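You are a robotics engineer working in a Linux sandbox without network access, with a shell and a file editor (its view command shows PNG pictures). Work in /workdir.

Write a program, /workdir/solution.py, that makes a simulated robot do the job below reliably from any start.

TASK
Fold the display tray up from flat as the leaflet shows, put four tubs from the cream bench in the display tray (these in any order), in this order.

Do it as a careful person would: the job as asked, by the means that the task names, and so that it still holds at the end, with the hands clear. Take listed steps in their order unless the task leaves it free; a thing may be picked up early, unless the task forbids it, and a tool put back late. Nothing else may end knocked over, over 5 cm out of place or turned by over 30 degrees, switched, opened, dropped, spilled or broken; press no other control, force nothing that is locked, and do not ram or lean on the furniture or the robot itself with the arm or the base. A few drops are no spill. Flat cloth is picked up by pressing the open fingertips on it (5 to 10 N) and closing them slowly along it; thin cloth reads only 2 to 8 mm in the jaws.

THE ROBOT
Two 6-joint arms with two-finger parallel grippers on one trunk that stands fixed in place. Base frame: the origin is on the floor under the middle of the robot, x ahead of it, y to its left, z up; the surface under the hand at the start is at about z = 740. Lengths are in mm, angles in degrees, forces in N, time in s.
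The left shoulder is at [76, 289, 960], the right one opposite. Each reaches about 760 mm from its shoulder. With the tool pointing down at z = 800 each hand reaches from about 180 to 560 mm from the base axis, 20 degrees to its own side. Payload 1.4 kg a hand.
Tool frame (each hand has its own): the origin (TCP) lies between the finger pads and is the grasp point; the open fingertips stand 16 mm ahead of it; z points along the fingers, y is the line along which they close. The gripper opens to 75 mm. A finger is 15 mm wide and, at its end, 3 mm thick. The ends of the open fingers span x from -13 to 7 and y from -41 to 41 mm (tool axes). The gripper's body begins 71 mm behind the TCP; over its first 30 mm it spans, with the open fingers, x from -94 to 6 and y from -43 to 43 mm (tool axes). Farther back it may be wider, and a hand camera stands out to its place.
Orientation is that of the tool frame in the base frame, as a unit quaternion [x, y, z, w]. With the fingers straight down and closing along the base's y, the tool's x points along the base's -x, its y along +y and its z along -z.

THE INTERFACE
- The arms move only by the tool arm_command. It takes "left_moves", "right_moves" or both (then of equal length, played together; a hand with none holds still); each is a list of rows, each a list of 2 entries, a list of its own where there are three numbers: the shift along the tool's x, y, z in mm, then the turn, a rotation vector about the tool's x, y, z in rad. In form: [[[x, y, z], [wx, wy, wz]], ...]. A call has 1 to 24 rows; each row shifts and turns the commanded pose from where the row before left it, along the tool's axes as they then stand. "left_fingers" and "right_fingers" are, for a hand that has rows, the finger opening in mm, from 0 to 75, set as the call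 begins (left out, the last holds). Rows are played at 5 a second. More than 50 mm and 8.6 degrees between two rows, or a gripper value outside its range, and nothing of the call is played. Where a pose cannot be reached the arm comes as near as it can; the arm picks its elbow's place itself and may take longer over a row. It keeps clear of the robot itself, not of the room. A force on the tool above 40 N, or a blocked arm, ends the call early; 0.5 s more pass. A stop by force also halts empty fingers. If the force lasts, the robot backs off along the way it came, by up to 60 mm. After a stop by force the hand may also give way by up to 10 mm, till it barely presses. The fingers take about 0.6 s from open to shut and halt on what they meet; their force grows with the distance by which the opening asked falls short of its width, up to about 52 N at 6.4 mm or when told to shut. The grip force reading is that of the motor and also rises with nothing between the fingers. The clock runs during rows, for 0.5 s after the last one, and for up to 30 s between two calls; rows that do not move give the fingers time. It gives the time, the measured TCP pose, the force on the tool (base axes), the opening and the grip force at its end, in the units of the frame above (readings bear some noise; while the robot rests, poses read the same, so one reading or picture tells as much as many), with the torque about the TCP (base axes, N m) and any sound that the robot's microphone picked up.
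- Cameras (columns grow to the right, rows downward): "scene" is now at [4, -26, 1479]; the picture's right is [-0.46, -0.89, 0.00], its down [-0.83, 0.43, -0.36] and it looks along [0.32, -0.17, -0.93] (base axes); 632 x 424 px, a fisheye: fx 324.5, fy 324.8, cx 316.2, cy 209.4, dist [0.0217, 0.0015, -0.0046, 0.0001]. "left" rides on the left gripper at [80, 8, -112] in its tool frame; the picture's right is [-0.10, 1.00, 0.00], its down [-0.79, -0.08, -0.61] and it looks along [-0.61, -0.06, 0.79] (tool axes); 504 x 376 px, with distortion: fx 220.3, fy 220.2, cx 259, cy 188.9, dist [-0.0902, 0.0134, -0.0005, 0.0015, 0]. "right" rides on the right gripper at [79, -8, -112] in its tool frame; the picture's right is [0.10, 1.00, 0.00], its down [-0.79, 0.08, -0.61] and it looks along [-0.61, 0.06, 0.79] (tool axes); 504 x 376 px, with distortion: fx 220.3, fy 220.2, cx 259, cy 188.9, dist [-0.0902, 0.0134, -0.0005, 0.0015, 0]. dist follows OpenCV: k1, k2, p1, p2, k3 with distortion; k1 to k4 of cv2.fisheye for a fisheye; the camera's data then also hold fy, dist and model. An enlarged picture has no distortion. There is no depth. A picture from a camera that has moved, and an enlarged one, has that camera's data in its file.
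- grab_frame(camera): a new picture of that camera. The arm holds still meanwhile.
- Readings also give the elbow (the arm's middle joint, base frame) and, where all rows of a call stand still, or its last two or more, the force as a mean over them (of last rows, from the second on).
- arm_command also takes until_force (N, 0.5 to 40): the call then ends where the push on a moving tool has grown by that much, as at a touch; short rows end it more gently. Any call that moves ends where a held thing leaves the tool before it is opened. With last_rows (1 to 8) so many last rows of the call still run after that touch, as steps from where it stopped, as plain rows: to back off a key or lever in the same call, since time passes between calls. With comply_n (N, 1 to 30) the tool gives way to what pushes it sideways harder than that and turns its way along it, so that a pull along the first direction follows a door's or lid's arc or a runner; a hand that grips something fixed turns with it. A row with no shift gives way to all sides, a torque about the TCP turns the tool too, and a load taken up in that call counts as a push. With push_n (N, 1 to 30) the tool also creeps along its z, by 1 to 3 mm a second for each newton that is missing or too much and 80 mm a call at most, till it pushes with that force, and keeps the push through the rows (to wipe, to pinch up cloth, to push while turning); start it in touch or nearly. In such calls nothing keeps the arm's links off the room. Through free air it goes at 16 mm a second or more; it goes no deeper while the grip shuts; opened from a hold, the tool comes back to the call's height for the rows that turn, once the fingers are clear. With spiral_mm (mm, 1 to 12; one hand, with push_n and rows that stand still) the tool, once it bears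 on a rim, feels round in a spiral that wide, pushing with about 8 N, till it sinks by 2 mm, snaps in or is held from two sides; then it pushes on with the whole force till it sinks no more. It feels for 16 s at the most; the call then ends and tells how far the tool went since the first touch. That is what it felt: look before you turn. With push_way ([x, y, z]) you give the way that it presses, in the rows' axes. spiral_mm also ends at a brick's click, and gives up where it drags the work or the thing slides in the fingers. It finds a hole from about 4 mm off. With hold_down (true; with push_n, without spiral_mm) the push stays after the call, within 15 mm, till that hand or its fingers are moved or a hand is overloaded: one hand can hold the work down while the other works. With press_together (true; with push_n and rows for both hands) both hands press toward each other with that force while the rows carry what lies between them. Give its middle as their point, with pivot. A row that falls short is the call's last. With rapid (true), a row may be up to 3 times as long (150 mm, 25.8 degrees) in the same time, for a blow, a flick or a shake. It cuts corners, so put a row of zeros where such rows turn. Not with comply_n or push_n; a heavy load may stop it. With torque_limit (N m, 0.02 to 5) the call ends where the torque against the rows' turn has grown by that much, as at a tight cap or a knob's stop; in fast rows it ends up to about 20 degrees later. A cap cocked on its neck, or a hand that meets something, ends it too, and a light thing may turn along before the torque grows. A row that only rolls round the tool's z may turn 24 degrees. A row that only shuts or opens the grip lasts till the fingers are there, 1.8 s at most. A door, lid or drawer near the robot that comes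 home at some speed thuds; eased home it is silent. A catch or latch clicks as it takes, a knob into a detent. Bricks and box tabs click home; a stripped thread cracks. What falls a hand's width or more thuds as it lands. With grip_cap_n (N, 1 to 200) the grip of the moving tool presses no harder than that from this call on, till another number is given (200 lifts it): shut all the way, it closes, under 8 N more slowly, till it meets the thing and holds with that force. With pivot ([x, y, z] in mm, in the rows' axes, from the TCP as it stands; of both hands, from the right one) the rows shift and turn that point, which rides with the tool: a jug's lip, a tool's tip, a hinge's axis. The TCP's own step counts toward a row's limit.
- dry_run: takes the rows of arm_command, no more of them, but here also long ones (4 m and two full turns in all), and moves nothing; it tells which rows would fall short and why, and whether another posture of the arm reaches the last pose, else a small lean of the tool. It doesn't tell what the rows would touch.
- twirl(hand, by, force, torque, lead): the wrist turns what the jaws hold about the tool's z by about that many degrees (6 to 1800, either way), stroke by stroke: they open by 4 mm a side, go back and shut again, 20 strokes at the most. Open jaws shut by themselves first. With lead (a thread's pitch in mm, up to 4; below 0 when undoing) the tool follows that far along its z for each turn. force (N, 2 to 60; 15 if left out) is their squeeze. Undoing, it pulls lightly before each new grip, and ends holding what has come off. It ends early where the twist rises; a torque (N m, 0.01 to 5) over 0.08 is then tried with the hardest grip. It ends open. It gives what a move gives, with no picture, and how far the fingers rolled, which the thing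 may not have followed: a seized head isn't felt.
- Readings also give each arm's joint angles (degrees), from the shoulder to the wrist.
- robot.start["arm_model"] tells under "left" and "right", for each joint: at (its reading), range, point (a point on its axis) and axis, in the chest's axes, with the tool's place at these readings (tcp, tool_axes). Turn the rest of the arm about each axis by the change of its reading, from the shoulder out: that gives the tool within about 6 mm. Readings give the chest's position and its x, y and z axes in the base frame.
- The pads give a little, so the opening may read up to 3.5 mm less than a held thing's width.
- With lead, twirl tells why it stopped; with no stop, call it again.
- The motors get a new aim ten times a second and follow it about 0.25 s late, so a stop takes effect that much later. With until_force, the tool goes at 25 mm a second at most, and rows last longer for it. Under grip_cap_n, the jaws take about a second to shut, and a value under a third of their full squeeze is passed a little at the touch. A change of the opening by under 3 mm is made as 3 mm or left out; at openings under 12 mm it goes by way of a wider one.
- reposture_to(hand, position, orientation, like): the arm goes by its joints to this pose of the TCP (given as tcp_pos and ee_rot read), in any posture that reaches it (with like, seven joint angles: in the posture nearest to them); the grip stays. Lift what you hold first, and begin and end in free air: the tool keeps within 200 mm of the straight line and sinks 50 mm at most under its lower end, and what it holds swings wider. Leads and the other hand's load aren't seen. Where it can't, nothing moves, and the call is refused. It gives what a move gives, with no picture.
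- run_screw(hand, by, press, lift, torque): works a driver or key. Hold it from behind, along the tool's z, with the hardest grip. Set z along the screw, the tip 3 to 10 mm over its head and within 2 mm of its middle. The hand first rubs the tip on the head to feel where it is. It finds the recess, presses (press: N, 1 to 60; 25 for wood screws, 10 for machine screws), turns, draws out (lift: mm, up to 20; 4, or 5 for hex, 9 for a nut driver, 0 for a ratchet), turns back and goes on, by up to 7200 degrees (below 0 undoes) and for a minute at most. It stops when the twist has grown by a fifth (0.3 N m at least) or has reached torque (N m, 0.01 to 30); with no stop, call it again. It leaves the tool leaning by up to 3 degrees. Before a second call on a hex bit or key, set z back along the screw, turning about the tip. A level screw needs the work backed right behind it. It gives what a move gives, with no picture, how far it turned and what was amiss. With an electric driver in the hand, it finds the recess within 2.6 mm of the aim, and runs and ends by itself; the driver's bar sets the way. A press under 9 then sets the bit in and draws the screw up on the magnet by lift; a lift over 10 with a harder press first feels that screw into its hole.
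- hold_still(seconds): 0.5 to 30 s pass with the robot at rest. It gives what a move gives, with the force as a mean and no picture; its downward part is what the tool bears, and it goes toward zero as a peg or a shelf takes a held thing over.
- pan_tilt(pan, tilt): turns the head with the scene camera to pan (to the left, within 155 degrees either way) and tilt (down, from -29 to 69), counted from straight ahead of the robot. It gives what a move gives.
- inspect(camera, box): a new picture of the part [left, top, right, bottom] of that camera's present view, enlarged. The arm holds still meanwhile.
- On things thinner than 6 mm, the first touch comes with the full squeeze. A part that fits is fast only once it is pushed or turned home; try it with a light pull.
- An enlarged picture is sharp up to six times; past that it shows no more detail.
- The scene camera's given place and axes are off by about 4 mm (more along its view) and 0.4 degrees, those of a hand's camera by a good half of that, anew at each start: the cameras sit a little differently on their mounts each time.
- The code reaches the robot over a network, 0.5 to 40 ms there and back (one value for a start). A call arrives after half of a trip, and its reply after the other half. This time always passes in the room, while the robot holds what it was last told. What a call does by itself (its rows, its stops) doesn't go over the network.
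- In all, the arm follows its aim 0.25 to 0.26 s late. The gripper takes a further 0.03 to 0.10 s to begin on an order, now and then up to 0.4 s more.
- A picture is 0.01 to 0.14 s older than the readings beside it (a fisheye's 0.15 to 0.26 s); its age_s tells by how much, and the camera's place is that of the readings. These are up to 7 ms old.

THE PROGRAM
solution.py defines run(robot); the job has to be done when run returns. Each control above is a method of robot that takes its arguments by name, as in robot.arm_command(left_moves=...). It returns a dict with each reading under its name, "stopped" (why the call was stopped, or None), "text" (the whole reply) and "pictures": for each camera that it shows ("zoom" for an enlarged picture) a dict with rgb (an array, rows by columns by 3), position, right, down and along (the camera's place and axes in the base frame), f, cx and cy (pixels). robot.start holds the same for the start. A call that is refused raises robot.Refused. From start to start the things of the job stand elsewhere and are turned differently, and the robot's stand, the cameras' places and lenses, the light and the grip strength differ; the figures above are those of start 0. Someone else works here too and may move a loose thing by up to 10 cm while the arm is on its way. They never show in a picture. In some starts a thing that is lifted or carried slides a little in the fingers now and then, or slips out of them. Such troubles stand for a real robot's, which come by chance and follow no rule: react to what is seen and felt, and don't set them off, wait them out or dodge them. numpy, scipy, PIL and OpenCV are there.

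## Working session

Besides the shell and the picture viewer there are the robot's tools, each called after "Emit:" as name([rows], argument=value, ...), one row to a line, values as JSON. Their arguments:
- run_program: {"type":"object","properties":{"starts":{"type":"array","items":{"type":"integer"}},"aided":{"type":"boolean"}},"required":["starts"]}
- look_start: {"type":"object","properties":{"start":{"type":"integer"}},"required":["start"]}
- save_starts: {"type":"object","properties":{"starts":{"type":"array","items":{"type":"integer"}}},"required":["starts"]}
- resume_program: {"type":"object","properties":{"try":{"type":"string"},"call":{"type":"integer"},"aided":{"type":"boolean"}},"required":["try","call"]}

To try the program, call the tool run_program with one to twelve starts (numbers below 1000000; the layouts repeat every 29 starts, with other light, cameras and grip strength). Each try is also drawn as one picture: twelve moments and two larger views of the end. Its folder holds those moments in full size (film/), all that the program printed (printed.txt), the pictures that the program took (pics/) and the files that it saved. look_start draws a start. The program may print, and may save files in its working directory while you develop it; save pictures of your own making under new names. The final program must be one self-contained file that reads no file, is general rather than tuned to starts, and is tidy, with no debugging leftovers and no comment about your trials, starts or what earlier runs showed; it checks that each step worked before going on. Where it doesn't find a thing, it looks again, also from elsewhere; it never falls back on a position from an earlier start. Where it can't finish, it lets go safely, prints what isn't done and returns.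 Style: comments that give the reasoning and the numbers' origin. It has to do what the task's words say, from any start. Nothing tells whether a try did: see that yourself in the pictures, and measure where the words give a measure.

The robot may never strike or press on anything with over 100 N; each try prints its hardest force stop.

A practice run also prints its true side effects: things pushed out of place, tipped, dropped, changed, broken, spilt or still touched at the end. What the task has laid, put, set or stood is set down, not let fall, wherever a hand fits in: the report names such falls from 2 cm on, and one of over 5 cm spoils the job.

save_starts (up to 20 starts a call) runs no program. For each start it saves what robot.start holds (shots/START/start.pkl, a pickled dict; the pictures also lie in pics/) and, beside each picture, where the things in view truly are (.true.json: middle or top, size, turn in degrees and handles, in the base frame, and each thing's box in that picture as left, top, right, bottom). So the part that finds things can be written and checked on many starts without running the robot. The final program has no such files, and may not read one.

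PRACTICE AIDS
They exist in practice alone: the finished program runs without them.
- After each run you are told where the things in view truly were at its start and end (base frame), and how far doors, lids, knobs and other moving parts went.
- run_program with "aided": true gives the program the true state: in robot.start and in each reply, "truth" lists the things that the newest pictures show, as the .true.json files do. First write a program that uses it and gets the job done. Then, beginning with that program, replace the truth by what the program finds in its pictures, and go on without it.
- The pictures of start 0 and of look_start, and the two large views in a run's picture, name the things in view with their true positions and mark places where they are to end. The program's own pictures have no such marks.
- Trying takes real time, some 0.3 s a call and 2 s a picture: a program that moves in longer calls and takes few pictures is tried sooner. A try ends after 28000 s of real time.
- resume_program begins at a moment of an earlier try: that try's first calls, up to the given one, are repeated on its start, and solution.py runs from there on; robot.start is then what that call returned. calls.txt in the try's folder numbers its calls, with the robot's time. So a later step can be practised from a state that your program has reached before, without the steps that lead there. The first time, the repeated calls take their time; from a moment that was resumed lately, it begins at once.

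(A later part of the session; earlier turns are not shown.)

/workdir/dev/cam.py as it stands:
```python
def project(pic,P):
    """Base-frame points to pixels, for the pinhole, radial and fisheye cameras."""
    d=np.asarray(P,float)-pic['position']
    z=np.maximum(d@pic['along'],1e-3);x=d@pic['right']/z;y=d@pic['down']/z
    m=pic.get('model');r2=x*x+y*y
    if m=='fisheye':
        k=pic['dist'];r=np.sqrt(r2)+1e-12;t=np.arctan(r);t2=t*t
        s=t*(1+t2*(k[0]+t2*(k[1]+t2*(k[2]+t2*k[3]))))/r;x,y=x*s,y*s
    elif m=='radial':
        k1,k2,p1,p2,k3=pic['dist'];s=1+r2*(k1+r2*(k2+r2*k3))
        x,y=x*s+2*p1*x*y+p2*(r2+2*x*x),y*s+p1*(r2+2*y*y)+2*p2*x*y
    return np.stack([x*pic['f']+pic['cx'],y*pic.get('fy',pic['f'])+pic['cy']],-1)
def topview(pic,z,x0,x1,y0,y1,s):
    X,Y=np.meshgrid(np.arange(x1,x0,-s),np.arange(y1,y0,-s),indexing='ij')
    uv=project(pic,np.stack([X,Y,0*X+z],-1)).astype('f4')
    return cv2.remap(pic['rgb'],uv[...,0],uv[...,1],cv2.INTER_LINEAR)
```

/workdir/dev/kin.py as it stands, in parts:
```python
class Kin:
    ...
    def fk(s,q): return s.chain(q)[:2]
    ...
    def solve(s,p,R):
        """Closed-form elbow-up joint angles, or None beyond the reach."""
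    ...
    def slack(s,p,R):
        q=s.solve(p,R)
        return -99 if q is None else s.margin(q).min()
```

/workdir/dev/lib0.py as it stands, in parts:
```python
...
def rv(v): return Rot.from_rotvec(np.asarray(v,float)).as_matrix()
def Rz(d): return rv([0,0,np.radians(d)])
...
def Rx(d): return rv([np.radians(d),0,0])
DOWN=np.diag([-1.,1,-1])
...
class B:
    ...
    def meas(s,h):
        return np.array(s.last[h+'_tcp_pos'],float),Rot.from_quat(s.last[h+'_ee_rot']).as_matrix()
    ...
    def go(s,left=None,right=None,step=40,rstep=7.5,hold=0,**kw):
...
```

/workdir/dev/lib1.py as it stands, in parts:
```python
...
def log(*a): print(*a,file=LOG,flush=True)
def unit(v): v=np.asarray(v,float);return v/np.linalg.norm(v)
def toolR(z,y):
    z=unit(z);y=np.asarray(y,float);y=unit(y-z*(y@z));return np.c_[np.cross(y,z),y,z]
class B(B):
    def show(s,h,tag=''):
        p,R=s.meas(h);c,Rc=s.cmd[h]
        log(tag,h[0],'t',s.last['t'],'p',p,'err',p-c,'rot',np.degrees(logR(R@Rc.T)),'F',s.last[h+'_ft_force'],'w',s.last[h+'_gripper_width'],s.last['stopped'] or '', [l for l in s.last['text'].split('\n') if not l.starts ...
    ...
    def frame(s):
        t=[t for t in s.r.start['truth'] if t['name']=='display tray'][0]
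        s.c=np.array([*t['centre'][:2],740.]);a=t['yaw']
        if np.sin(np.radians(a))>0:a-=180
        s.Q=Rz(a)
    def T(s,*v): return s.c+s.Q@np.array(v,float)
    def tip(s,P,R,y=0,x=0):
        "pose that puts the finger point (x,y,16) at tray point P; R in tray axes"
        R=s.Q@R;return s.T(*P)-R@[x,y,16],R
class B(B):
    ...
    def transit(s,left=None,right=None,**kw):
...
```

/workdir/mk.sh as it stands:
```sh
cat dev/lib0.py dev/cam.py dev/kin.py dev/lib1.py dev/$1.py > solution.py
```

View /workdir/m.png

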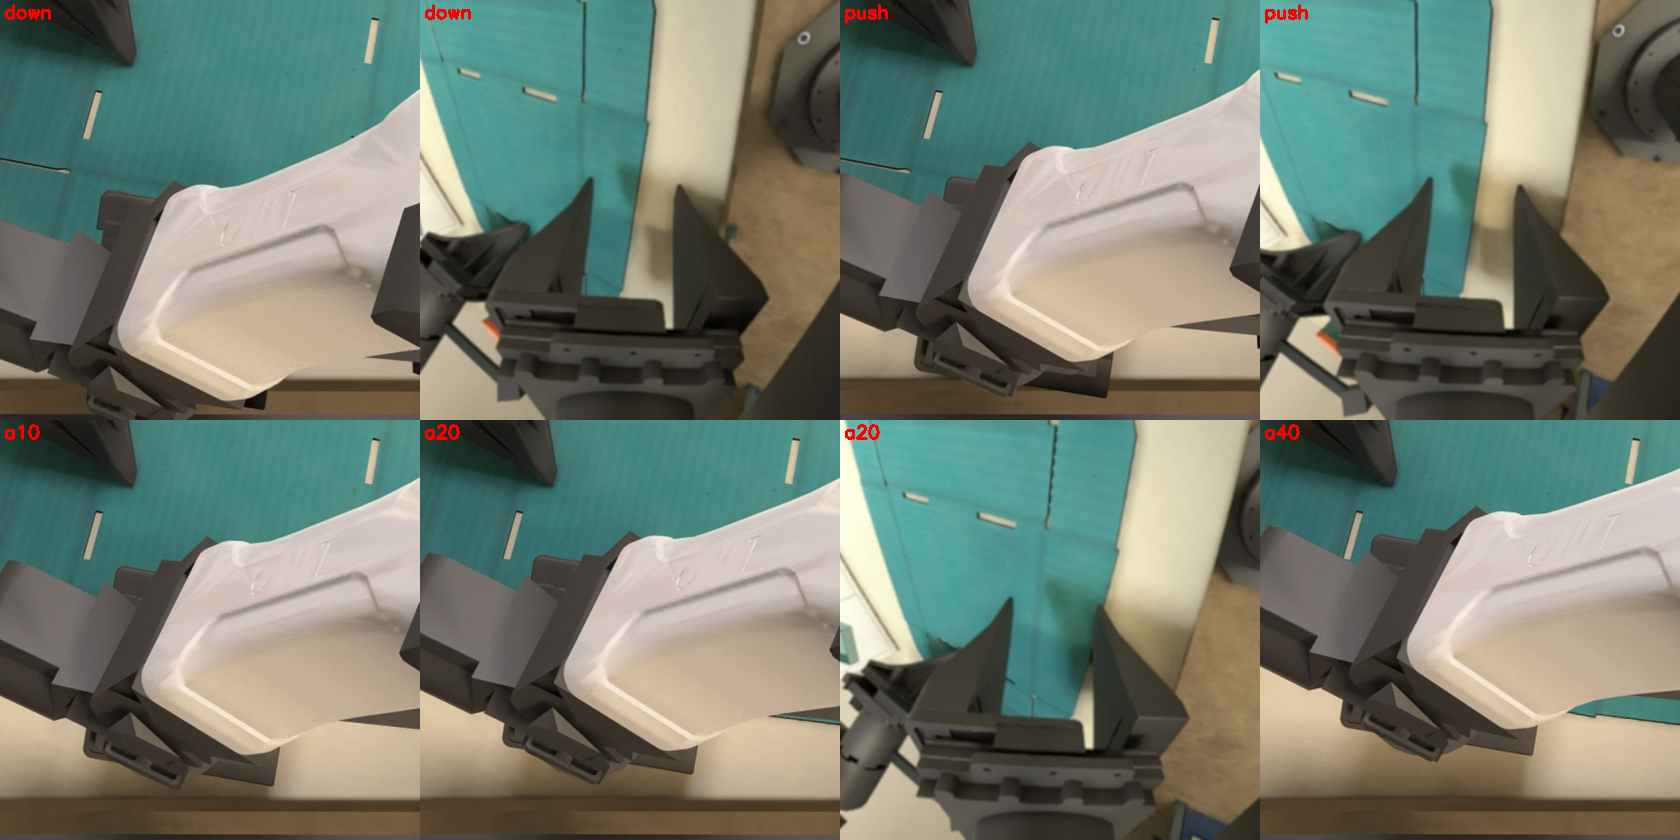

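```bash
cd /workdir; cat >> dev/lib1.py <<'E'
class B(B):
    def snap(s,tag,P,cams=('scene',),half=90):
        tr={}
        if not hasattr(s,'ims'): s.ims=[]
        for c in cams:
            if c=='scene': pic=s.scene
            else:
                p,R=s.meas(c);pic=dict(HC[c]);pic['position']=p+R@pic['position']
                for k in('right','down','along'):pic[k]=R@pic[k]
            u,v=project(pic,P);h=np.clip(half*pic['f']/np.linalg.norm(P-pic['position']),20,150)
            W,H=(632,424) if c=='scene' else (504,376)
            u=np.clip(u,h,W-h);v=np.clip(v,h,H-h)
            r=s.r.inspect(camera=c,box=[int(u-h),int(v-h),int(u+h),int(v+h)])
            tr.update({t['name']:t for t in r.get('truth',[])})
            im=cv2.resize(r['pictures']['zoom']['rgb'],(360,360),interpolation=cv2.INTER_AREA)[...,::-1]
            im=((im/255.)**.75*255).astype('u1').copy();cv2.putText(im,tag,(4,18),0,.6,(0,0,255),2);s.ims.append(im)
        I=s.ims+[s.ims[0]*0]*(-len(s.ims)%4)
        cv2.imwrite('mont.png',np.vstack([np.hstack(I[i:i+4]) for i in range(0,len(I),4)]))
        t=tr.get('display tray')
        log('SNAP',tag,t and (t['centre'],t['yaw'],t['tilt']),{k[13:]:t['now'] for k,t in tr.items() if abs(t.get('now',0))>.6})
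        return tr
HC={h:dict(position=np.array([80,8*g,-112.]),right=np.array([-.1*g,.995,0]),down=np.array([-.786,-.08*g,-.613]),along=np.array([-.61,-.063*g,.79]),f=220.3,cx=259,cy=188.9) for h,g in(('left',1),('right',-1))}
E
cat > dev/e4.py <<'E'
def run(robot):
    b=B(robot);b.frame()
    b.last=robot.pan_tilt(pan=0,tilt=62);b.scene=robot.grab_frame(camera='scene')['pictures']['scene']
    RL=toolR([1,0,-.35],[0,1,0])
    if RL[2,0]<0: RL=toolR([1,0,-.35],[0,-1,0])
    RR=toolR([0,0,-1],[0,-1,0]);X=40
    b.transit(left=b.tip([-140,-105,70],RL),right=b.tip([X,-100,120],RR),left_fingers=75,right_fingers=75);b.show('left');b.show('right')
    b.go(right=b.tip([X,-100,15],RR));b.show('right')
    V=b.T(X,-100,20);C=('left',)
    for z in (6,3,0,-3):
        b.go(right=b.tip([X,-100,z],RR));b.show('right',f'z{z}')
    b.snap('down',V,('left','right'),50)
    for w in (65,59,54):
        b.go(right=b.cmd['right'],right_fingers=w);b.show('right',f'w{w}')
    b.snap('close',V,('left','right'),50)
    for a,w in ((5,54),(10,51),(20,48),(30,45),(30,35),(20,25),(10,15),(0,8)):
        b.go(right=b.tip([X,-73,-3],Rx(-a)@RR,-w/2),right_fingers=w,rstep=3);b.show('right',f'a{a}')
        b.snap(f'a{a} w{w}',V,C,50)
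E
sh mk.sh e4
```

```text
(no output)
```

Emit:
run_program(starts=[24], aided=true)

```text
start 24: the program ran to its end; ended at 22 s after 31 calls; force stops 0; side effects: tub tray is still touched; tub tray front is still touched; picture: runs/008_start24/film.png
truly, at the start (base frame, mm): display tray middle [403.0, 10.0, 741.0], turned -101.0 degrees; tub middle [495.0, 258.0, 780.0], turned -127.0 degrees; display tray inside top [407.0, 9.0, 743.0], turned -101.0 degrees; tub middle [494.0, -277.0, 780.0], turned -63.0 degrees; tub middle [329.0, 260.0, 780.0], turned -120.0 degrees; tub middle [326.0, -283.0, 780.0], turned -83.0 degrees; display tray left front ear middle [325.0, 150.0, 741.0], turned to 0.0 degrees (shut 90.0, open 0.0); display tray left inner wall middle [436.0, 173.0, 741.0], turned to 0.0 degrees (shut 90.0, open 0.0); display tray left wall top middle [431.0, 147.0, 741.0], turned to 0.0 degrees (shut 90.0, open 0.0); display tray left outer wall middle [425.0, 120.0, 741.0], turned to 0.0 degrees (shut 90.0, open 0.0); display tray right front ear middle [277.0, -88.0, 741.0], turned to 0.0 degrees (shut 90.0, open 0.0); display tray right wall top middle [375.0, -127.0, 741.0], turned to 0.0 degrees (shut 90.0, open 0.0); display tray right outer wall middle [381.0, -100.0, 741.0], turned to 0.0 degrees (shut 90.0, open 0.0); display tray right inner wall middle [370.0, -153.0, 741.0], turned to 0.0 degrees (shut 90.0, open 0.0); display tray front wall middle [299.0, 31.0, 741.0], turned to 0.0 degrees (shut 90.0, open 0.0); display tray left back ear middle [529.0, 108.0, 741.0], turned to 0.0 degrees (shut 90.0, open 0.0)
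truly, at the end (base frame, mm): display tray middle [395.0, 10.0, 742.0], turned -102.0 degrees; tub middle [261.0, 220.0, 780.0], turned -78.0 degrees; display tray inside top [399.0, 9.0, 743.0], turned -102.0 degrees; tub middle [494.0, -277.0, 780.0], turned -63.0 degrees; tub middle [495.0, 258.0, 780.0], turned -127.0 degrees; tub middle [326.0, -283.0, 780.0], turned -83.0 degrees; display tray front wall middle [292.0, 32.0, 742.0], turned to 0.6 degrees (shut 90.0, open 0.0); display tray left front ear middle [319.0, 150.0, 742.0], turned to 0.2 degrees (shut 90.0, open 0.0); display tray right front ear middle [268.0, -87.0, 742.0], turned to 0.0 degrees (shut 90.0, open 0.0); display tray right outer wall middle [372.0, -100.0, 742.0], turned to 0.1 degrees (shut 90.0, open 0.0); display tray left inner wall middle [430.0, 173.0, 742.0], turned to -0.0 degrees (shut 90.0, open 0.0); display tray left wall top middle [425.0, 146.0, 742.0], turned to -0.0 degrees (shut 90.0, open 0.0); display tray left outer wall middle [419.0, 120.0, 742.0], turned to 0.2 degrees (shut 90.0, open 0.0); display tray right wall top middle [366.0, -127.0, 742.0], turned to -0.0 degrees (shut 90.0, open 0.0); display tray right inner wall middle [361.0, -154.0, 742.0], turned to -0.0 degrees (shut 90.0, open 0.0); display tray back wall middle [499.0, -13.0, 742.0], turned to -0.0 degrees (shut 90.0, open 0.0)
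truly, parts that move: display tray left front ear turns from 90 (shut) to 0 (open) degrees: 0 at the start, 0 to 0.2 on the way, 0.2 at the end; display tray left inner wall turns from 90 (shut) to 0 (open) degrees: 0 at the start, 0 to 0 on the way, -0 at the end; display tray left wall top turns from 90 (shut) to 0 (open) degrees: 0 at the start, 0 to 0 on the way, -0 at the end; display tray left outer wall turns from 90 (shut) to 0 (open) degrees: 0 at the start, 0 to 0.2 on the way, 0.2 at the end; display tray right front ear turns from 90 (shut) to 0 (open) degrees: 0 at the start, 0 to 0 on the way, 0 at the end; display tray right wall top turns from 90 (shut) to 0 (open) degrees: 0 at the start, 0 to 0 on the way, -0 at the end; display tray right outer wall turns from 90 (shut) to 0 (open) degrees: 0 at the start, 0 to 0.2 on the way, 0.1 at the end; display tray right inner wall turns from 90 (shut) to 0 (open) degrees: 0 at the start, 0 to 0 on the way, -0 at the end
```

```bash
cd /workdir; cut -c1-200 runs/008_start24/log.txt | grep -v SNAP
```

```text
 l t 4.8 p [329.8 180.5 847.1] err [ 0.3 -1.8 31.8] rot [-2.3 15.   2.9] F [2.0, 5.0, 19.8] w 75.0  
 r t 4.8 p [296.  -11.6 878.3] err [-1.2 -1.4  2.3] rot [-0.   0.6 -1.3] F [-1.4, -0.8, 0.6] w 75.0  
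 r t 6.0 p [293.1 -14.2 774.6] err [-4.1 -4.   3.6] rot [-0.8  1.  -0.4] F [0.4, -0.8, 0.5] w 75.0  
z6 r t 6.7 p [295.6 -10.7 762.9] err [-1.6 -0.5  0.9] rot [-0.   0.4 -0.4] F [-1.0, -0.9, 1.6] w 75.0  
z3 r t 7.4 p [295.8 -10.5 760.5] err [-1.4 -0.3  1.5] rot [ 0.1  0.4 -0.4] F [1.0, -0.4, 2.2] w 75.0  
z0 r t 8.2 p [295.3 -10.4 759.6] err [-1.9 -0.2  3.6] rot [ 0.   0.3 -0.4] F [-1.6, 0.3, 7.6] w 75.0  
z-3 r t 8.9 p [295.6 -10.6 759.1] err [-1.6 -0.4  6.1] rot [-0.4  0.1 -0.4] F [-4.8, -2.3, 10.1] w 74.8  
w65 r t 10.0 p [298.5 -11.2 758.6] err [ 1.3 -1.   5.6] rot [-0.4 -0.5 -0.3] F [-3.1, -0.4, 10.1] w 64.8  
w59 r t 10.7 p [299.  -11.1 758.5] err [ 1.8 -0.9  5.5] rot [-0.5 -0.6 -0.1] F [-3.0, -2.7, 10.6] w 60.0  
w54 r t 11.6 p [298.4 -11.1 758.7] err [ 1.2 -0.9  5.7] rot [-0.6 -0.5 -0.2] F [-0.8, 0.6, 10.4] w 54.8  
a5 r t 12.7 p [299.9 -11.4 760.9] err [ 1.2 -0.9  5.6] rot [-0.5 -1.3 -0.6] F [-4.1, -1.7, 11.1] w 54.5  
a10 r t 13.7 p [301.3 -10.9 764.1] err [-0.5  0.2  6.9] rot [-0.7 -0.5 -1.1] F [-3.7, -0.8, 13.1] w 50.5  
a20 r t 15.1 p [305.2 -11.9 768.9] err [-1.7  0.2  8.7] rot [-0.4 -0.2 -1.1] F [-2.2, -1.1, 11.4] w 47.0  
a30 r t 16.5 p [309.2 -11.4 773. ] err [-3.2  1.7 10.9] rot [-0.6  0.7 -1.8] F [-1.1, -0.2, 14.1] w 43.8  
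a30 r t 17.9 p [310.9 -12.5 771.1] err [-5.8  1.5 11.5] rot [-0.4  1.3 -1.8] F [-1.6, -0.6, 12.9] w 34.5  
a20 r t 19.3 p [309.  -12.3 766.3] err [-8.6  1.8 10. ] rot [ 0.7  2.6 -0.7] F [3.4, 4.0, 11.6] w 25.0  
a10 r t 20.7 p [310.7 -13.7 762.5] err [-8.5  0.8  8.4] rot [ 0.5  2.9 -0.3] F [1.5, 4.3, 12.1] w 14.8  
a0 r t 22.2 p [311.3 -14.  759.9] err [-8.5  0.6  6.9] rot [0.1 2.6 0.2] F [-0.6, 3.9, 13.6] w 7.0  
```

View /workdir/runs/008_start24/mont.png

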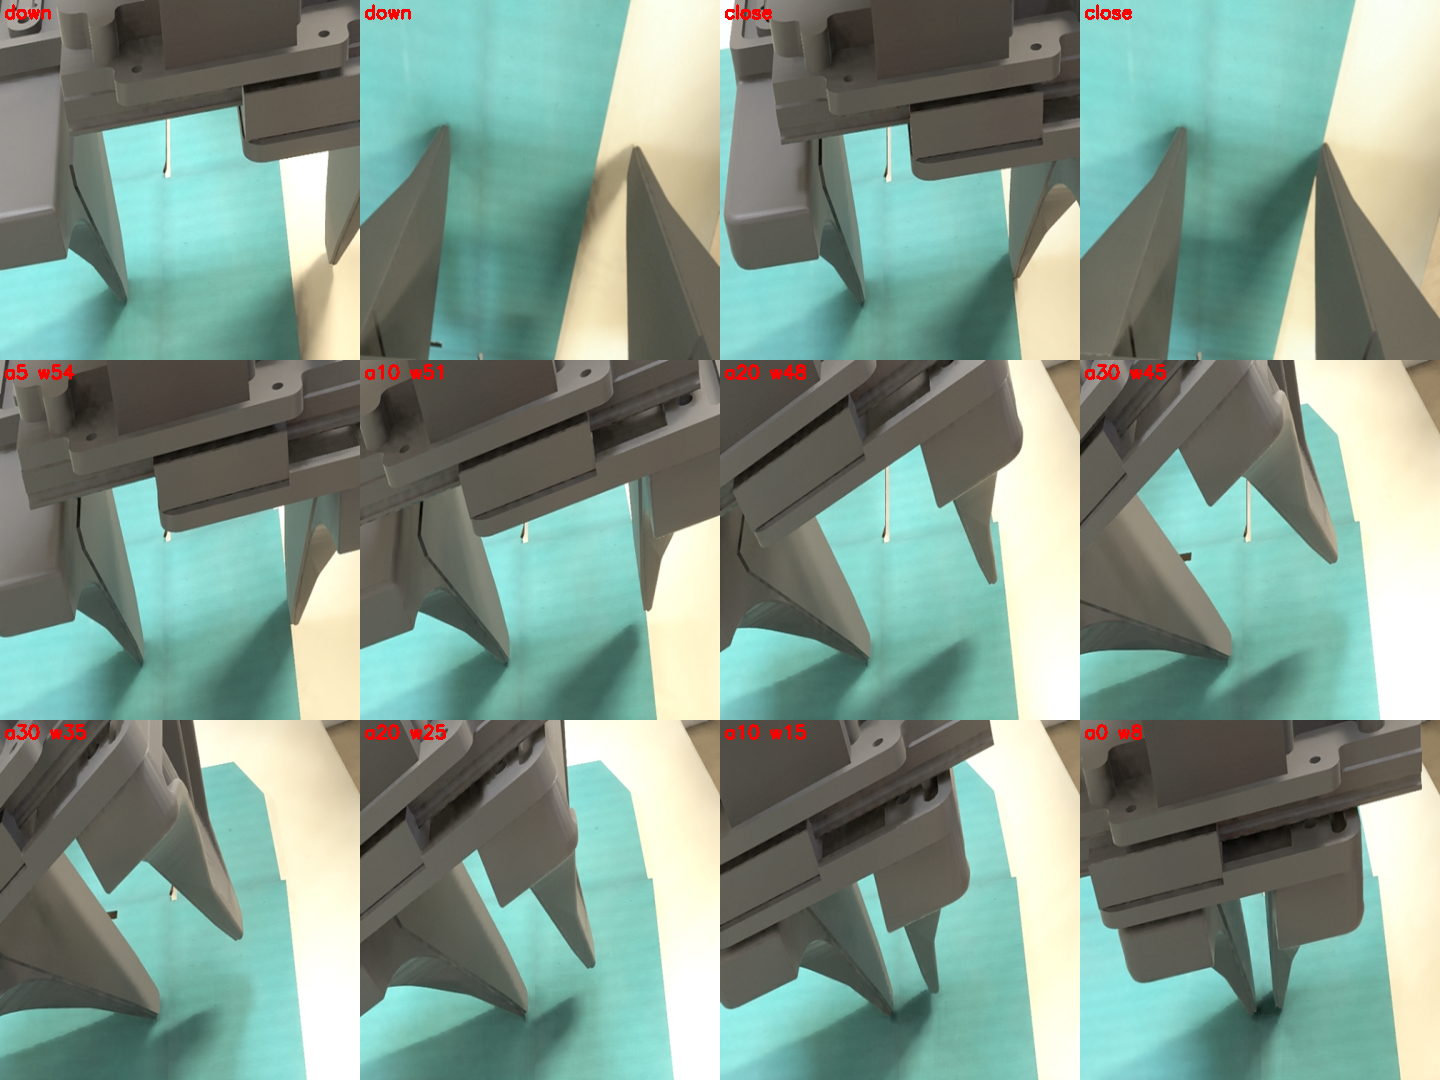

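```bash
cd /workdir; cat > dev/e3.py <<'E'
def run(robot):
    b=B(robot);b.frame()
    b.last=robot.pan_tilt(pan=0,tilt=62);b.scene=robot.grab_frame(camera='scene')['pictures']['scene']
    RL=toolR([.6,0,-1],[-1,0,0])
    t=np.radians(25);RR=toolR([0,np.sin(t),-np.cos(t)],[0,-1,0])
    w=-75;X=60
    b.transit(left=b.tip([-60,20,120],RL),right=b.tip([X,-137,120],RR,-w/2),left_fingers=0,right_fingers=abs(w));b.show('left');b.show('right')
    b.go(left=b.tip([-60,20,12],RL),right=b.tip([X,-137,15],RR,-w/2));b.show('left');b.show('right')
    b.go(left=b.cmd['left'],hold=8,push_n=15,hold_down=True,push_way=(b.cmd['left'][1].T@[0,0,-1]).tolist());b.show('left','press')
    for z in (8,5,3,1.5,0,-1.5,-3):
        b.go(right=b.tip([X,-137,z],RR,-w/2));b.show('right',f'z{z}')
        if b.last['right_ft_force'][2]>4:break
    V=b.T(X,-110,10);C=('right',)
    b.snap('down',V,C,50)
    for y in (-131,-126,-121,-116):
        b.go(right=b.tip([X,y,z],RR,-w/2));b.show('right',f'y{y}')
    b.snap('push',V,C,50)
    for a in (5,10,20,40,60,90):
        r=35;a_=np.radians(a)
        b.go(right=b.tip([X,-81.5-r*np.cos(a_),z+44*np.sin(a_)],RR,-w/2),step=3);b.show('right',f'a{a}')
        b.snap(f'a{a}',V,C,60)
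E
sh mk.sh e3; cat > last.sh <<'E'
d=$(ls -d runs/* | tail -1); echo $d; cut -c1-${1:-190} $d/log.txt; cp $d/mont.png m.png 2>/dev/null
E
```

```text
(no output)
```

Emit:
run_program(starts=[24], aided=true)

```text
start 24: the program ran to its end; ended at 23 s after 28 calls; force stops 0; side effects: tub tray is still touched; picture: runs/009_start24/film.png
truly, at the start (base frame, mm): display tray middle [403.0, 10.0, 741.0], turned -101.0 degrees; tub middle [495.0, 258.0, 780.0], turned -127.0 degrees; display tray inside top [407.0, 9.0, 743.0], turned -101.0 degrees; tub middle [494.0, -277.0, 780.0], turned -63.0 degrees; tub middle [329.0, 260.0, 780.0], turned -120.0 degrees; tub middle [326.0, -283.0, 780.0], turned -83.0 degrees; display tray left front ear middle [325.0, 150.0, 741.0], turned to 0.0 degrees (shut 90.0, open 0.0); display tray left inner wall middle [436.0, 173.0, 741.0], turned to 0.0 degrees (shut 90.0, open 0.0); display tray left wall top middle [431.0, 147.0, 741.0], turned to 0.0 degrees (shut 90.0, open 0.0); display tray left outer wall middle [425.0, 120.0, 741.0], turned to 0.0 degrees (shut 90.0, open 0.0); display tray right front ear middle [277.0, -88.0, 741.0], turned to 0.0 degrees (shut 90.0, open 0.0); display tray right wall top middle [375.0, -127.0, 741.0], turned to 0.0 degrees (shut 90.0, open 0.0); display tray right outer wall middle [381.0, -100.0, 741.0], turned to 0.0 degrees (shut 90.0, open 0.0); display tray right inner wall middle [370.0, -153.0, 741.0], turned to 0.0 degrees (shut 90.0, open 0.0); display tray front wall middle [299.0, 31.0, 741.0], turned to 0.0 degrees (shut 90.0, open 0.0); display tray left back ear middle [529.0, 108.0, 741.0], turned to 0.0 degrees (shut 90.0, open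 0.0)
truly, at the end (base frame, mm): display tray middle [401.0, 5.0, 741.0], turned -101.0 degrees; tub middle [495.0, 258.0, 780.0], turned -127.0 degrees; display tray inside top [405.0, 4.0, 743.0], turned -101.0 degrees; tub middle [494.0, -277.0, 780.0], turned -63.0 degrees; tub middle [329.0, 260.0, 780.0], turned -120.0 degrees; tub middle [326.0, -283.0, 780.0], turned -83.0 degrees; display tray left outer wall middle [423.0, 115.0, 742.0], turned to 0.0 degrees (shut 90.0, open 0.0); display tray left wall top middle [429.0, 142.0, 742.0], turned to -0.0 degrees (shut 90.0, open 0.0); display tray left inner wall middle [434.0, 169.0, 742.0], turned to -0.0 degrees (shut 90.0, open 0.0); display tray front wall middle [298.0, 26.0, 742.0], turned to 0.0 degrees (shut 90.0, open 0.0); display tray left back ear middle [527.0, 104.0, 742.0], turned to 0.0 degrees (shut 90.0, open 0.0); display tray right front ear middle [275.0, -94.0, 742.0], turned to -0.0 degrees (shut 90.0, open 0.0); display tray back wall middle [505.0, -16.0, 741.0], turned to 0.0 degrees (shut 90.0, open 0.0); display tray right outer wall middle [379.0, -105.0, 742.0], turned to 0.2 degrees (shut 90.0, open 0.0); display tray right wall top middle [374.0, -132.0, 742.0], turned to -0.0 degrees (shut 90.0, open 0.0); display tray left front ear middle [323.0, 145.0, 742.0], turned to 0.0 degrees (shut 90.0, open 0.0)
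truly, parts that move: display tray left front ear turns from 90 (shut) to 0 (open) degrees: 0 at the start, 0 to 0 on the way, 0 at the end; display tray left inner wall turns from 90 (shut) to 0 (open) degrees: 0 at the start, 0 to 0 on the way, -0 at the end; display tray left wall top turns from 90 (shut) to 0 (open) degrees: 0 at the start, 0 to 0 on the way, -0 at the end; display tray left outer wall turns from 90 (shut) to 0 (open) degrees: 0 at the start, 0 to 0 on the way, 0 at the end; display tray right front ear turns from 90 (shut) to 0 (open) degrees: 0 at the start, 0 to 0 on the way, -0 at the end; display tray right wall top turns from 90 (shut) to 0 (open) degrees: 0 at the start, 0 to 0 on the way, -0 at the end; display tray right outer wall turns from 90 (shut) to 0 (open) degrees: 0 at the start, 0 to 0.2 on the way, 0.2 at the end; display tray right inner wall turns from 90 (shut) to 0 (open) degrees: 0 at the start, 0 to 0 on the way, 0 at the end
```

```bash
cd /workdir; sh last.sh
```

```text
runs/009_start24
 l t 4.2 p [433.6  77.2 874. ] err [-2.1  4.   0.3] rot [1.2 0.3 0.5] F [-6.0, 0.7, -0.2] w 0.0  
 r t 4.2 p [281.9 -29.8 891.4] err [-1.9 -1.8  1.1] rot [ 0.5  1.1 -1. ] F [-0.3, 0.7, 1.4] w 75.0  
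 l t 5.4 p [433.1  74.6 767.5] err [-2.6  1.4  1.8] rot [0.8 0.9 0.1] F [-0.1, -0.1, 2.2] w 0.0  
 r t 5.4 p [278.4 -32.4 787. ] err [-5.4 -4.4  1.7] rot [-0.8  1.2 -0. ] F [1.1, -1.0, 0.6] w 75.0  
press l t 7.7 p [433.2  69.4 755.2] err [ -2.5  -3.8 -10.5] rot [-2.1  1.7  0.4] F [-0.4, 6.0, 16.9] w 0.0  
z8 r t 8.4 p [280.6 -28.6 779. ] err [-3.2 -0.6  0.7] rot [-0.   0.6 -0.2] F [-0.5, -0.3, 1.3] w 75.0  
z5 r t 9.2 p [280.9 -28.2 776.4] err [-2.9 -0.2  1.1] rot [ 0.2  0.5 -0.1] F [0.5, -0.6, 2.5] w 75.0  
z3 r t 9.9 p [280.7 -28.1 774.1] err [-3.1 -0.1  0.8] rot [ 0.   0.6 -0.1] F [-2.0, -3.0, 1.5] w 75.0  
z1.5 r t 10.7 p [280.7 -28.1 772.8] err [-3.1 -0.1  1. ] rot [ 0.1  0.6 -0.1] F [-0.6, -0.9, 1.3] w 75.0  
z0 r t 11.4 p [281.4 -27.9 771.7] err [-2.4  0.1  1.4] rot [ 0.1  0.6 -0.1] F [-1.0, -0.3, 4.2] w 75.0  
SNAP down ([402.0, 6.0, 741.0], -101.0, 0) {}
y-131 r t 12.2 p [283.  -28.7 771. ] err [-6.7  0.4  0.7] rot [ 0.3  1.4 -0.5] F [-5.1, -2.0, 6.5] w 75.0  
y-126 r t 12.9 p [284.2 -29.1 770.3] err [-10.4   1.   -0. ] rot [ 0.7  2.6 -0.6] F [-7.5, 2.0, 11.4] w 75.0  
y-121 r t 13.7 p [284.6 -29.5 769.7] err [-14.9   1.5  -0.6] rot [ 0.9  3.5 -0.9] F [-9.5, -0.5, 10.6] w 75.0  
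y-116 r t 14.4 p [285.7 -29.7 769. ] err [-18.7   2.3  -1.3] rot [ 1.1  4.6 -0.9] F [-10.3, 1.3, 13.0] w 75.0  
SNAP push ([402.0, 6.0, 741.0], -101.0, 0) {}
a5 r t 15.4 p [299.4 -31.6 773.9] err [-4.6  0.3 -0.3] rot [ 0.4  1.3 -0.5] F [-2.4, 0.7, 2.3] w 75.0  
SNAP a5 ([402.0, 5.0, 741.0], -101.0, 0) {}
a10 r t 16.4 p [300.1 -31.5 774.6] err [-4.3  0.5 -3.4] rot [ 0.4  1.1 -0.4] F [-1.4, 1.1, -1.7] w 75.0  
SNAP a10 ([401.0, 5.0, 741.0], -101.0, 0) {}
a20 r t 17.6 p [304.5 -31.4 782.5] err [-1.5  0.9 -2.9] rot [ 0.6  0.4 -0.3] F [-0.2, 0.9, -3.5] w 75.0  
SNAP a20 ([401.0, 5.0, 741.0], -101.0, 0) {}
a40 r t 19.2 p [310.7 -32.7 796.5] err [-1.3  0.7 -2.1] rot [ 0.6  0.3 -0.4] F [-0.5, 0.8, -3.6] w 75.0  
SNAP a40 ([401.0, 5.0, 741.0], -101.0, 0) {}
a60 r t 20.8 p [320.2 -33.7 806.1] err [-0.9  1.5 -2.4] rot [ 0.5  0.1 -0.4] F [-0.8, 1.5, -2.1] w 75.0  
SNAP a60 ([401.0, 5.0, 741.0], -101.0, 0) {}
a90 r t 22.8 p [337.9 -38.2 813. ] err [-0.4  0.3 -1.3] rot [ 0.2 -0.1 -0.5] F [-0.4, -0.3, -2.8] w 75.0  
SNAP a90 ([401.0, 5.0, 741.0], -101.0, 0) {}
```

View /workdir/m.png

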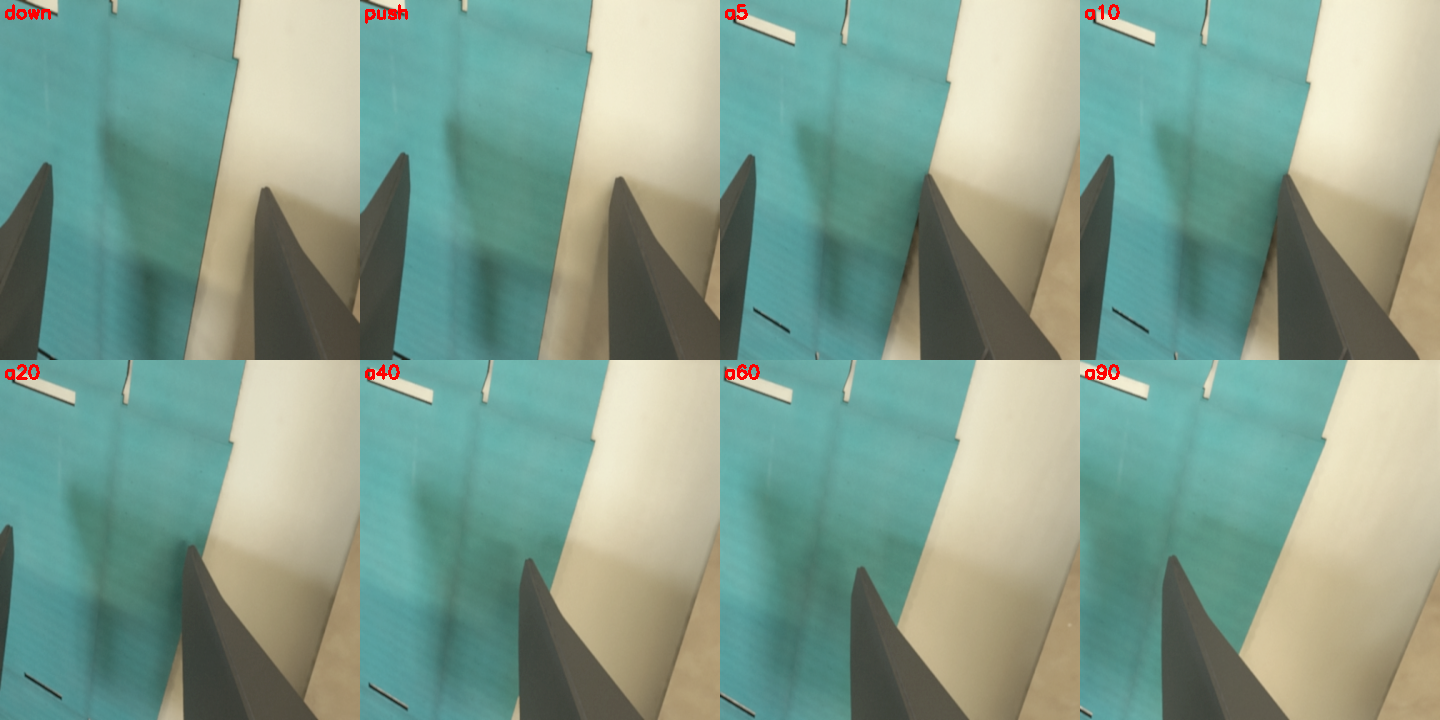

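```bash
cd /workdir; cat > dev/e5.py <<'E'
def run(robot):
    b=B(robot);b.frame();D=[];rng=np.random.default_rng(1)
    robot.pan_tilt(pan=0,tilt=62);b.scene=robot.grab_frame(camera='scene')['pictures']['scene']
    park={'left':([250,430,1000],DOWN),'right':([250,-430,1000],DOWN)}
    b.transit(**park)
    u,v=project(b.scene,b.c);z=robot.inspect(camera='scene',box=[int(u-85),int(v-85),int(u+85),int(v+85)])
    for h in('right','left'):
        g=1 if h=='left' else -1;n=0
        while n<24:
            P=b.c+[rng.uniform(-130,110),g*rng.uniform(-60,150),rng.uniform(70,150)]
            R=rv(rng.normal(0,.35,3)*[1,1,0])@Rz(rng.uniform(-130,130))@DOWN
            if b.K[h].slack(P,R)<4 or R[2,2]>-.72: continue
            cam=P+R@HC[h]['position'];d=R@unit([-.35,0,.9]);hit=cam+d*(740-cam[2])/d[2]
            if np.linalg.norm(hit-b.c)>130: continue
            if min((P+R@np.array(v))[2] for v in([-94,60,-71],[-94,-60,-71],[95,0,-120]))<835: continue
            k=b.K[h];q0=k.solve(*b.cmd[h]);q1=k.solve(P,R)
            if min(k.fk(q0+(q1-q0)*t)[0][2] for t in np.linspace(0,1,9))<800: continue
            b.transit(**{h:(P,R)},**{h+'_fingers':75});r=robot.grab_frame(camera=h)
            D.append((h,b.last,r['pictures'][h]));n+=1
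        b.transit(**{h:(b.cmd[h][0]+[0,0,60],b.cmd[h][1])}) if b.K[h].slack(b.cmd[h][0]+[0,0,60],b.cmd[h][1])>1 else 0
        b.transit(**{h:park[h]})
    pickle.dump((robot.start,z,D,robot.grab_frame(camera='scene')['truth']),open('cal.pkl','wb'))
E
sh mk.sh e5
```

```text
(no output)
```

Emit:
run_program(starts=[24,27], aided=true)

```text
start 24: the program ran to its end; ended at 143 s after 103 calls; force stops 0; side effects: none; picture: runs/010_start24/film.png
truly, at the start (base frame, mm): display tray middle [403.0, 10.0, 741.0], turned -101.0 degrees; tub middle [495.0, 258.0, 780.0], turned -127.0 degrees; display tray inside top [407.0, 9.0, 743.0], turned -101.0 degrees; tub middle [494.0, -277.0, 780.0], turned -63.0 degrees; tub middle [329.0, 260.0, 780.0], turned -120.0 degrees; tub middle [326.0, -283.0, 780.0], turned -83.0 degrees; display tray left front ear middle [325.0, 150.0, 741.0], turned to 0.0 degrees (shut 90.0, open 0.0); display tray left inner wall middle [436.0, 173.0, 741.0], turned to 0.0 degrees (shut 90.0, open 0.0); display tray left wall top middle [431.0, 147.0, 741.0], turned to 0.0 degrees (shut 90.0, open 0.0); display tray left outer wall middle [425.0, 120.0, 741.0], turned to 0.0 degrees (shut 90.0, open 0.0); display tray right front ear middle [277.0, -88.0, 741.0], turned to 0.0 degrees (shut 90.0, open 0.0); display tray right wall top middle [375.0, -127.0, 741.0], turned to 0.0 degrees (shut 90.0, open 0.0); display tray right outer wall middle [381.0, -100.0, 741.0], turned to 0.0 degrees (shut 90.0, open 0.0); display tray right inner wall middle [370.0, -153.0, 741.0], turned to 0.0 degrees (shut 90.0, open 0.0); display tray front wall middle [299.0, 31.0, 741.0], turned to 0.0 degrees (shut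 90.0, open 0.0); display tray left back ear middle [529.0, 108.0, 741.0], turned to 0.0 degrees (shut 90.0, open 0.0)
truly, at the end (base frame, mm): display tray middle [403.0, 10.0, 741.0], turned -101.0 degrees; tub middle [495.0, 258.0, 780.0], turned -127.0 degrees; display tray inside top [407.0, 9.0, 743.0], turned -101.0 degrees; tub middle [494.0, -277.0, 780.0], turned -63.0 degrees; tub middle [329.0, 260.0, 780.0], turned -120.0 degrees; tub middle [326.0, -283.0, 780.0], turned -83.0 degrees; display tray left front ear middle [325.0, 150.0, 741.0], turned to 0.0 degrees (shut 90.0, open 0.0); display tray right inner wall middle [370.0, -153.0, 741.0], turned to 0.0 degrees (shut 90.0, open 0.0); display tray left inner wall middle [436.0, 173.0, 741.0], turned to 0.0 degrees (shut 90.0, open 0.0); display tray left wall top middle [431.0, 147.0, 741.0], turned to 0.0 degrees (shut 90.0, open 0.0); display tray right wall top middle [375.0, -127.0, 741.0], turned to 0.0 degrees (shut 90.0, open 0.0); display tray right front ear middle [277.0, -88.0, 741.0], turned to 0.0 degrees (shut 90.0, open 0.0); display tray left outer wall middle [425.0, 120.0, 741.0], turned to 0.0 degrees (shut 90.0, open 0.0); display tray right outer wall middle [381.0, -100.0, 741.0], turned to 0.0 degrees (shut 90.0, open 0.0)
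truly, parts that move: display tray left front ear turns from 90 (shut) to 0 (open) degrees: 0 at the start, 0 to 0 on the way, 0 at the end; display tray left inner wall turns from 90 (shut) to 0 (open) degrees: 0 at the start, 0 to 0 on the way, 0 at the end; display tray left wall top turns from 90 (shut) to 0 (open) degrees: 0 at the start, 0 to 0 on the way, 0 at the end; display tray left outer wall turns from 90 (shut) to 0 (open) degrees: 0 at the start, 0 to 0 on the way, 0 at the end; display tray right front ear turns from 90 (shut) to 0 (open) degrees: 0 at the start, 0 to 0 on the way, 0 at the end; display tray right wall top turns from 90 (shut) to 0 (open) degrees: 0 at the start, 0 to 0 on the way, 0 at the end; display tray right outer wall turns from 90 (shut) to 0 (open) degrees: 0 at the start, 0 to 0 on the way, 0 at the end; display tray right inner wall turns from 90 (shut) to 0 (open) degrees: 0 at the start, 0 to 0 on the way, 0 at the end

start 27: the program ran to its end; ended at 139 s after 105 calls; force stops 0; side effects: none; picture: runs/010_start27/film.png
truly, at the start (base frame, mm): display tray middle [419.0, 18.0, 741.0], turned -115.0 degrees; tub middle [465.0, 268.0, 780.0], turned -114.0 degrees; display tray inside top [422.0, 16.0, 743.0], turned -115.0 degrees; tub middle [282.0, 250.0, 780.0], turned -101.0 degrees; tub middle [456.0, -306.0, 780.0], turned -77.0 degrees; tub middle [305.0, -270.0, 780.0], turned -100.0 degrees; display tray front wall middle [323.0, 62.0, 741.0], turned to 0.0 degrees (shut 90.0, open 0.0); display tray left front ear middle [375.0, 172.0, 741.0], turned to 0.0 degrees (shut 90.0, open 0.0); display tray left outer wall middle [466.0, 120.0, 741.0], turned to 0.0 degrees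 (shut 90.0, open 0.0); display tray left wall top middle [477.0, 145.0, 741.0], turned to 0.0 degrees (shut 90.0, open 0.0); display tray right front ear middle [273.0, -49.0, 741.0], turned to 0.0 degrees (shut 90.0, open 0.0); display tray left inner wall middle [488.0, 169.0, 741.0], turned to 0.0 degrees (shut 90.0, open 0.0); display tray right outer wall middle [371.0, -84.0, 741.0], turned to 0.0 degrees (shut 90.0, open 0.0); display tray right wall top middle [360.0, -109.0, 741.0], turned to 0.0 degrees (shut 90.0, open 0.0); display tray back wall middle [514.0, -27.0, 741.0], turned to 0.0 degrees (shut 90.0, open 0.0); display tray left back ear middle [564.0, 84.0, 741.0], turned to 0.0 degrees (shut 90.0, open 0.0)
truly, at the end (base frame, mm): display tray middle [419.0, 18.0, 741.0], turned -115.0 degrees; tub middle [465.0, 268.0, 780.0], turned -114.0 degrees; display tray inside top [422.0, 16.0, 743.0], turned -115.0 degrees; tub middle [282.0, 250.0, 780.0], turned -101.0 degrees; tub middle [456.0, -306.0, 780.0], turned -77.0 degrees; tub middle [305.0, -270.0, 780.0], turned -100.0 degrees; display tray left front ear middle [375.0, 172.0, 741.0], turned to 0.0 degrees (shut 90.0, open 0.0); display tray right inner wall middle [349.0, -134.0, 741.0], turned to 0.0 degrees (shut 90.0, open 0.0); display tray right wall top middle [360.0, -109.0, 741.0], turned to 0.0 degrees (shut 90.0, open 0.0); display tray left inner wall middle [488.0, 169.0, 741.0], turned to 0.0 degrees (shut 90.0, open 0.0); display tray right back ear middle [462.0, -136.0, 741.0], turned to 0.0 degrees (shut 90.0, open 0.0); display tray left wall top middle [477.0, 145.0, 741.0], turned to 0.0 degrees (shut 90.0, open 0.0); display tray right outer wall middle [371.0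, -84.0, 741.0], turned to 0.0 degrees (shut 90.0, open 0.0)
truly, parts that move: display tray front wall turns from 90 (shut) to 0 (open) degrees: 0 at the start, 0 to 0 on the way, 0 at the end; display tray left front ear turns from 90 (shut) to 0 (open) degrees: 0 at the start, 0 to 0 on the way, 0 at the end; display tray left outer wall turns from 90 (shut) to 0 (open) degrees: 0 at the start, 0 to 0 on the way, 0 at the end; display tray left wall top turns from 90 (shut) to 0 (open) degrees: 0 at the start, 0 to 0 on the way, 0 at the end; display tray right front ear turns from 90 (shut) to 0 (open) degrees: 0 at the start, 0 to 0 on the way, 0 at the end; display tray left inner wall turns from 90 (shut) to 0 (open) degrees: 0 at the start, 0 to 0 on the way, 0 at the end; display tray right outer wall turns from 90 (shut) to 0 (open) degrees: 0 at the start, 0 to 0 on the way, 0 at the end; display tray right wall top turns from 90 (shut) to 0 (open) degrees: 0 at the start, 0 to 0 on the way, 0 at the end
```

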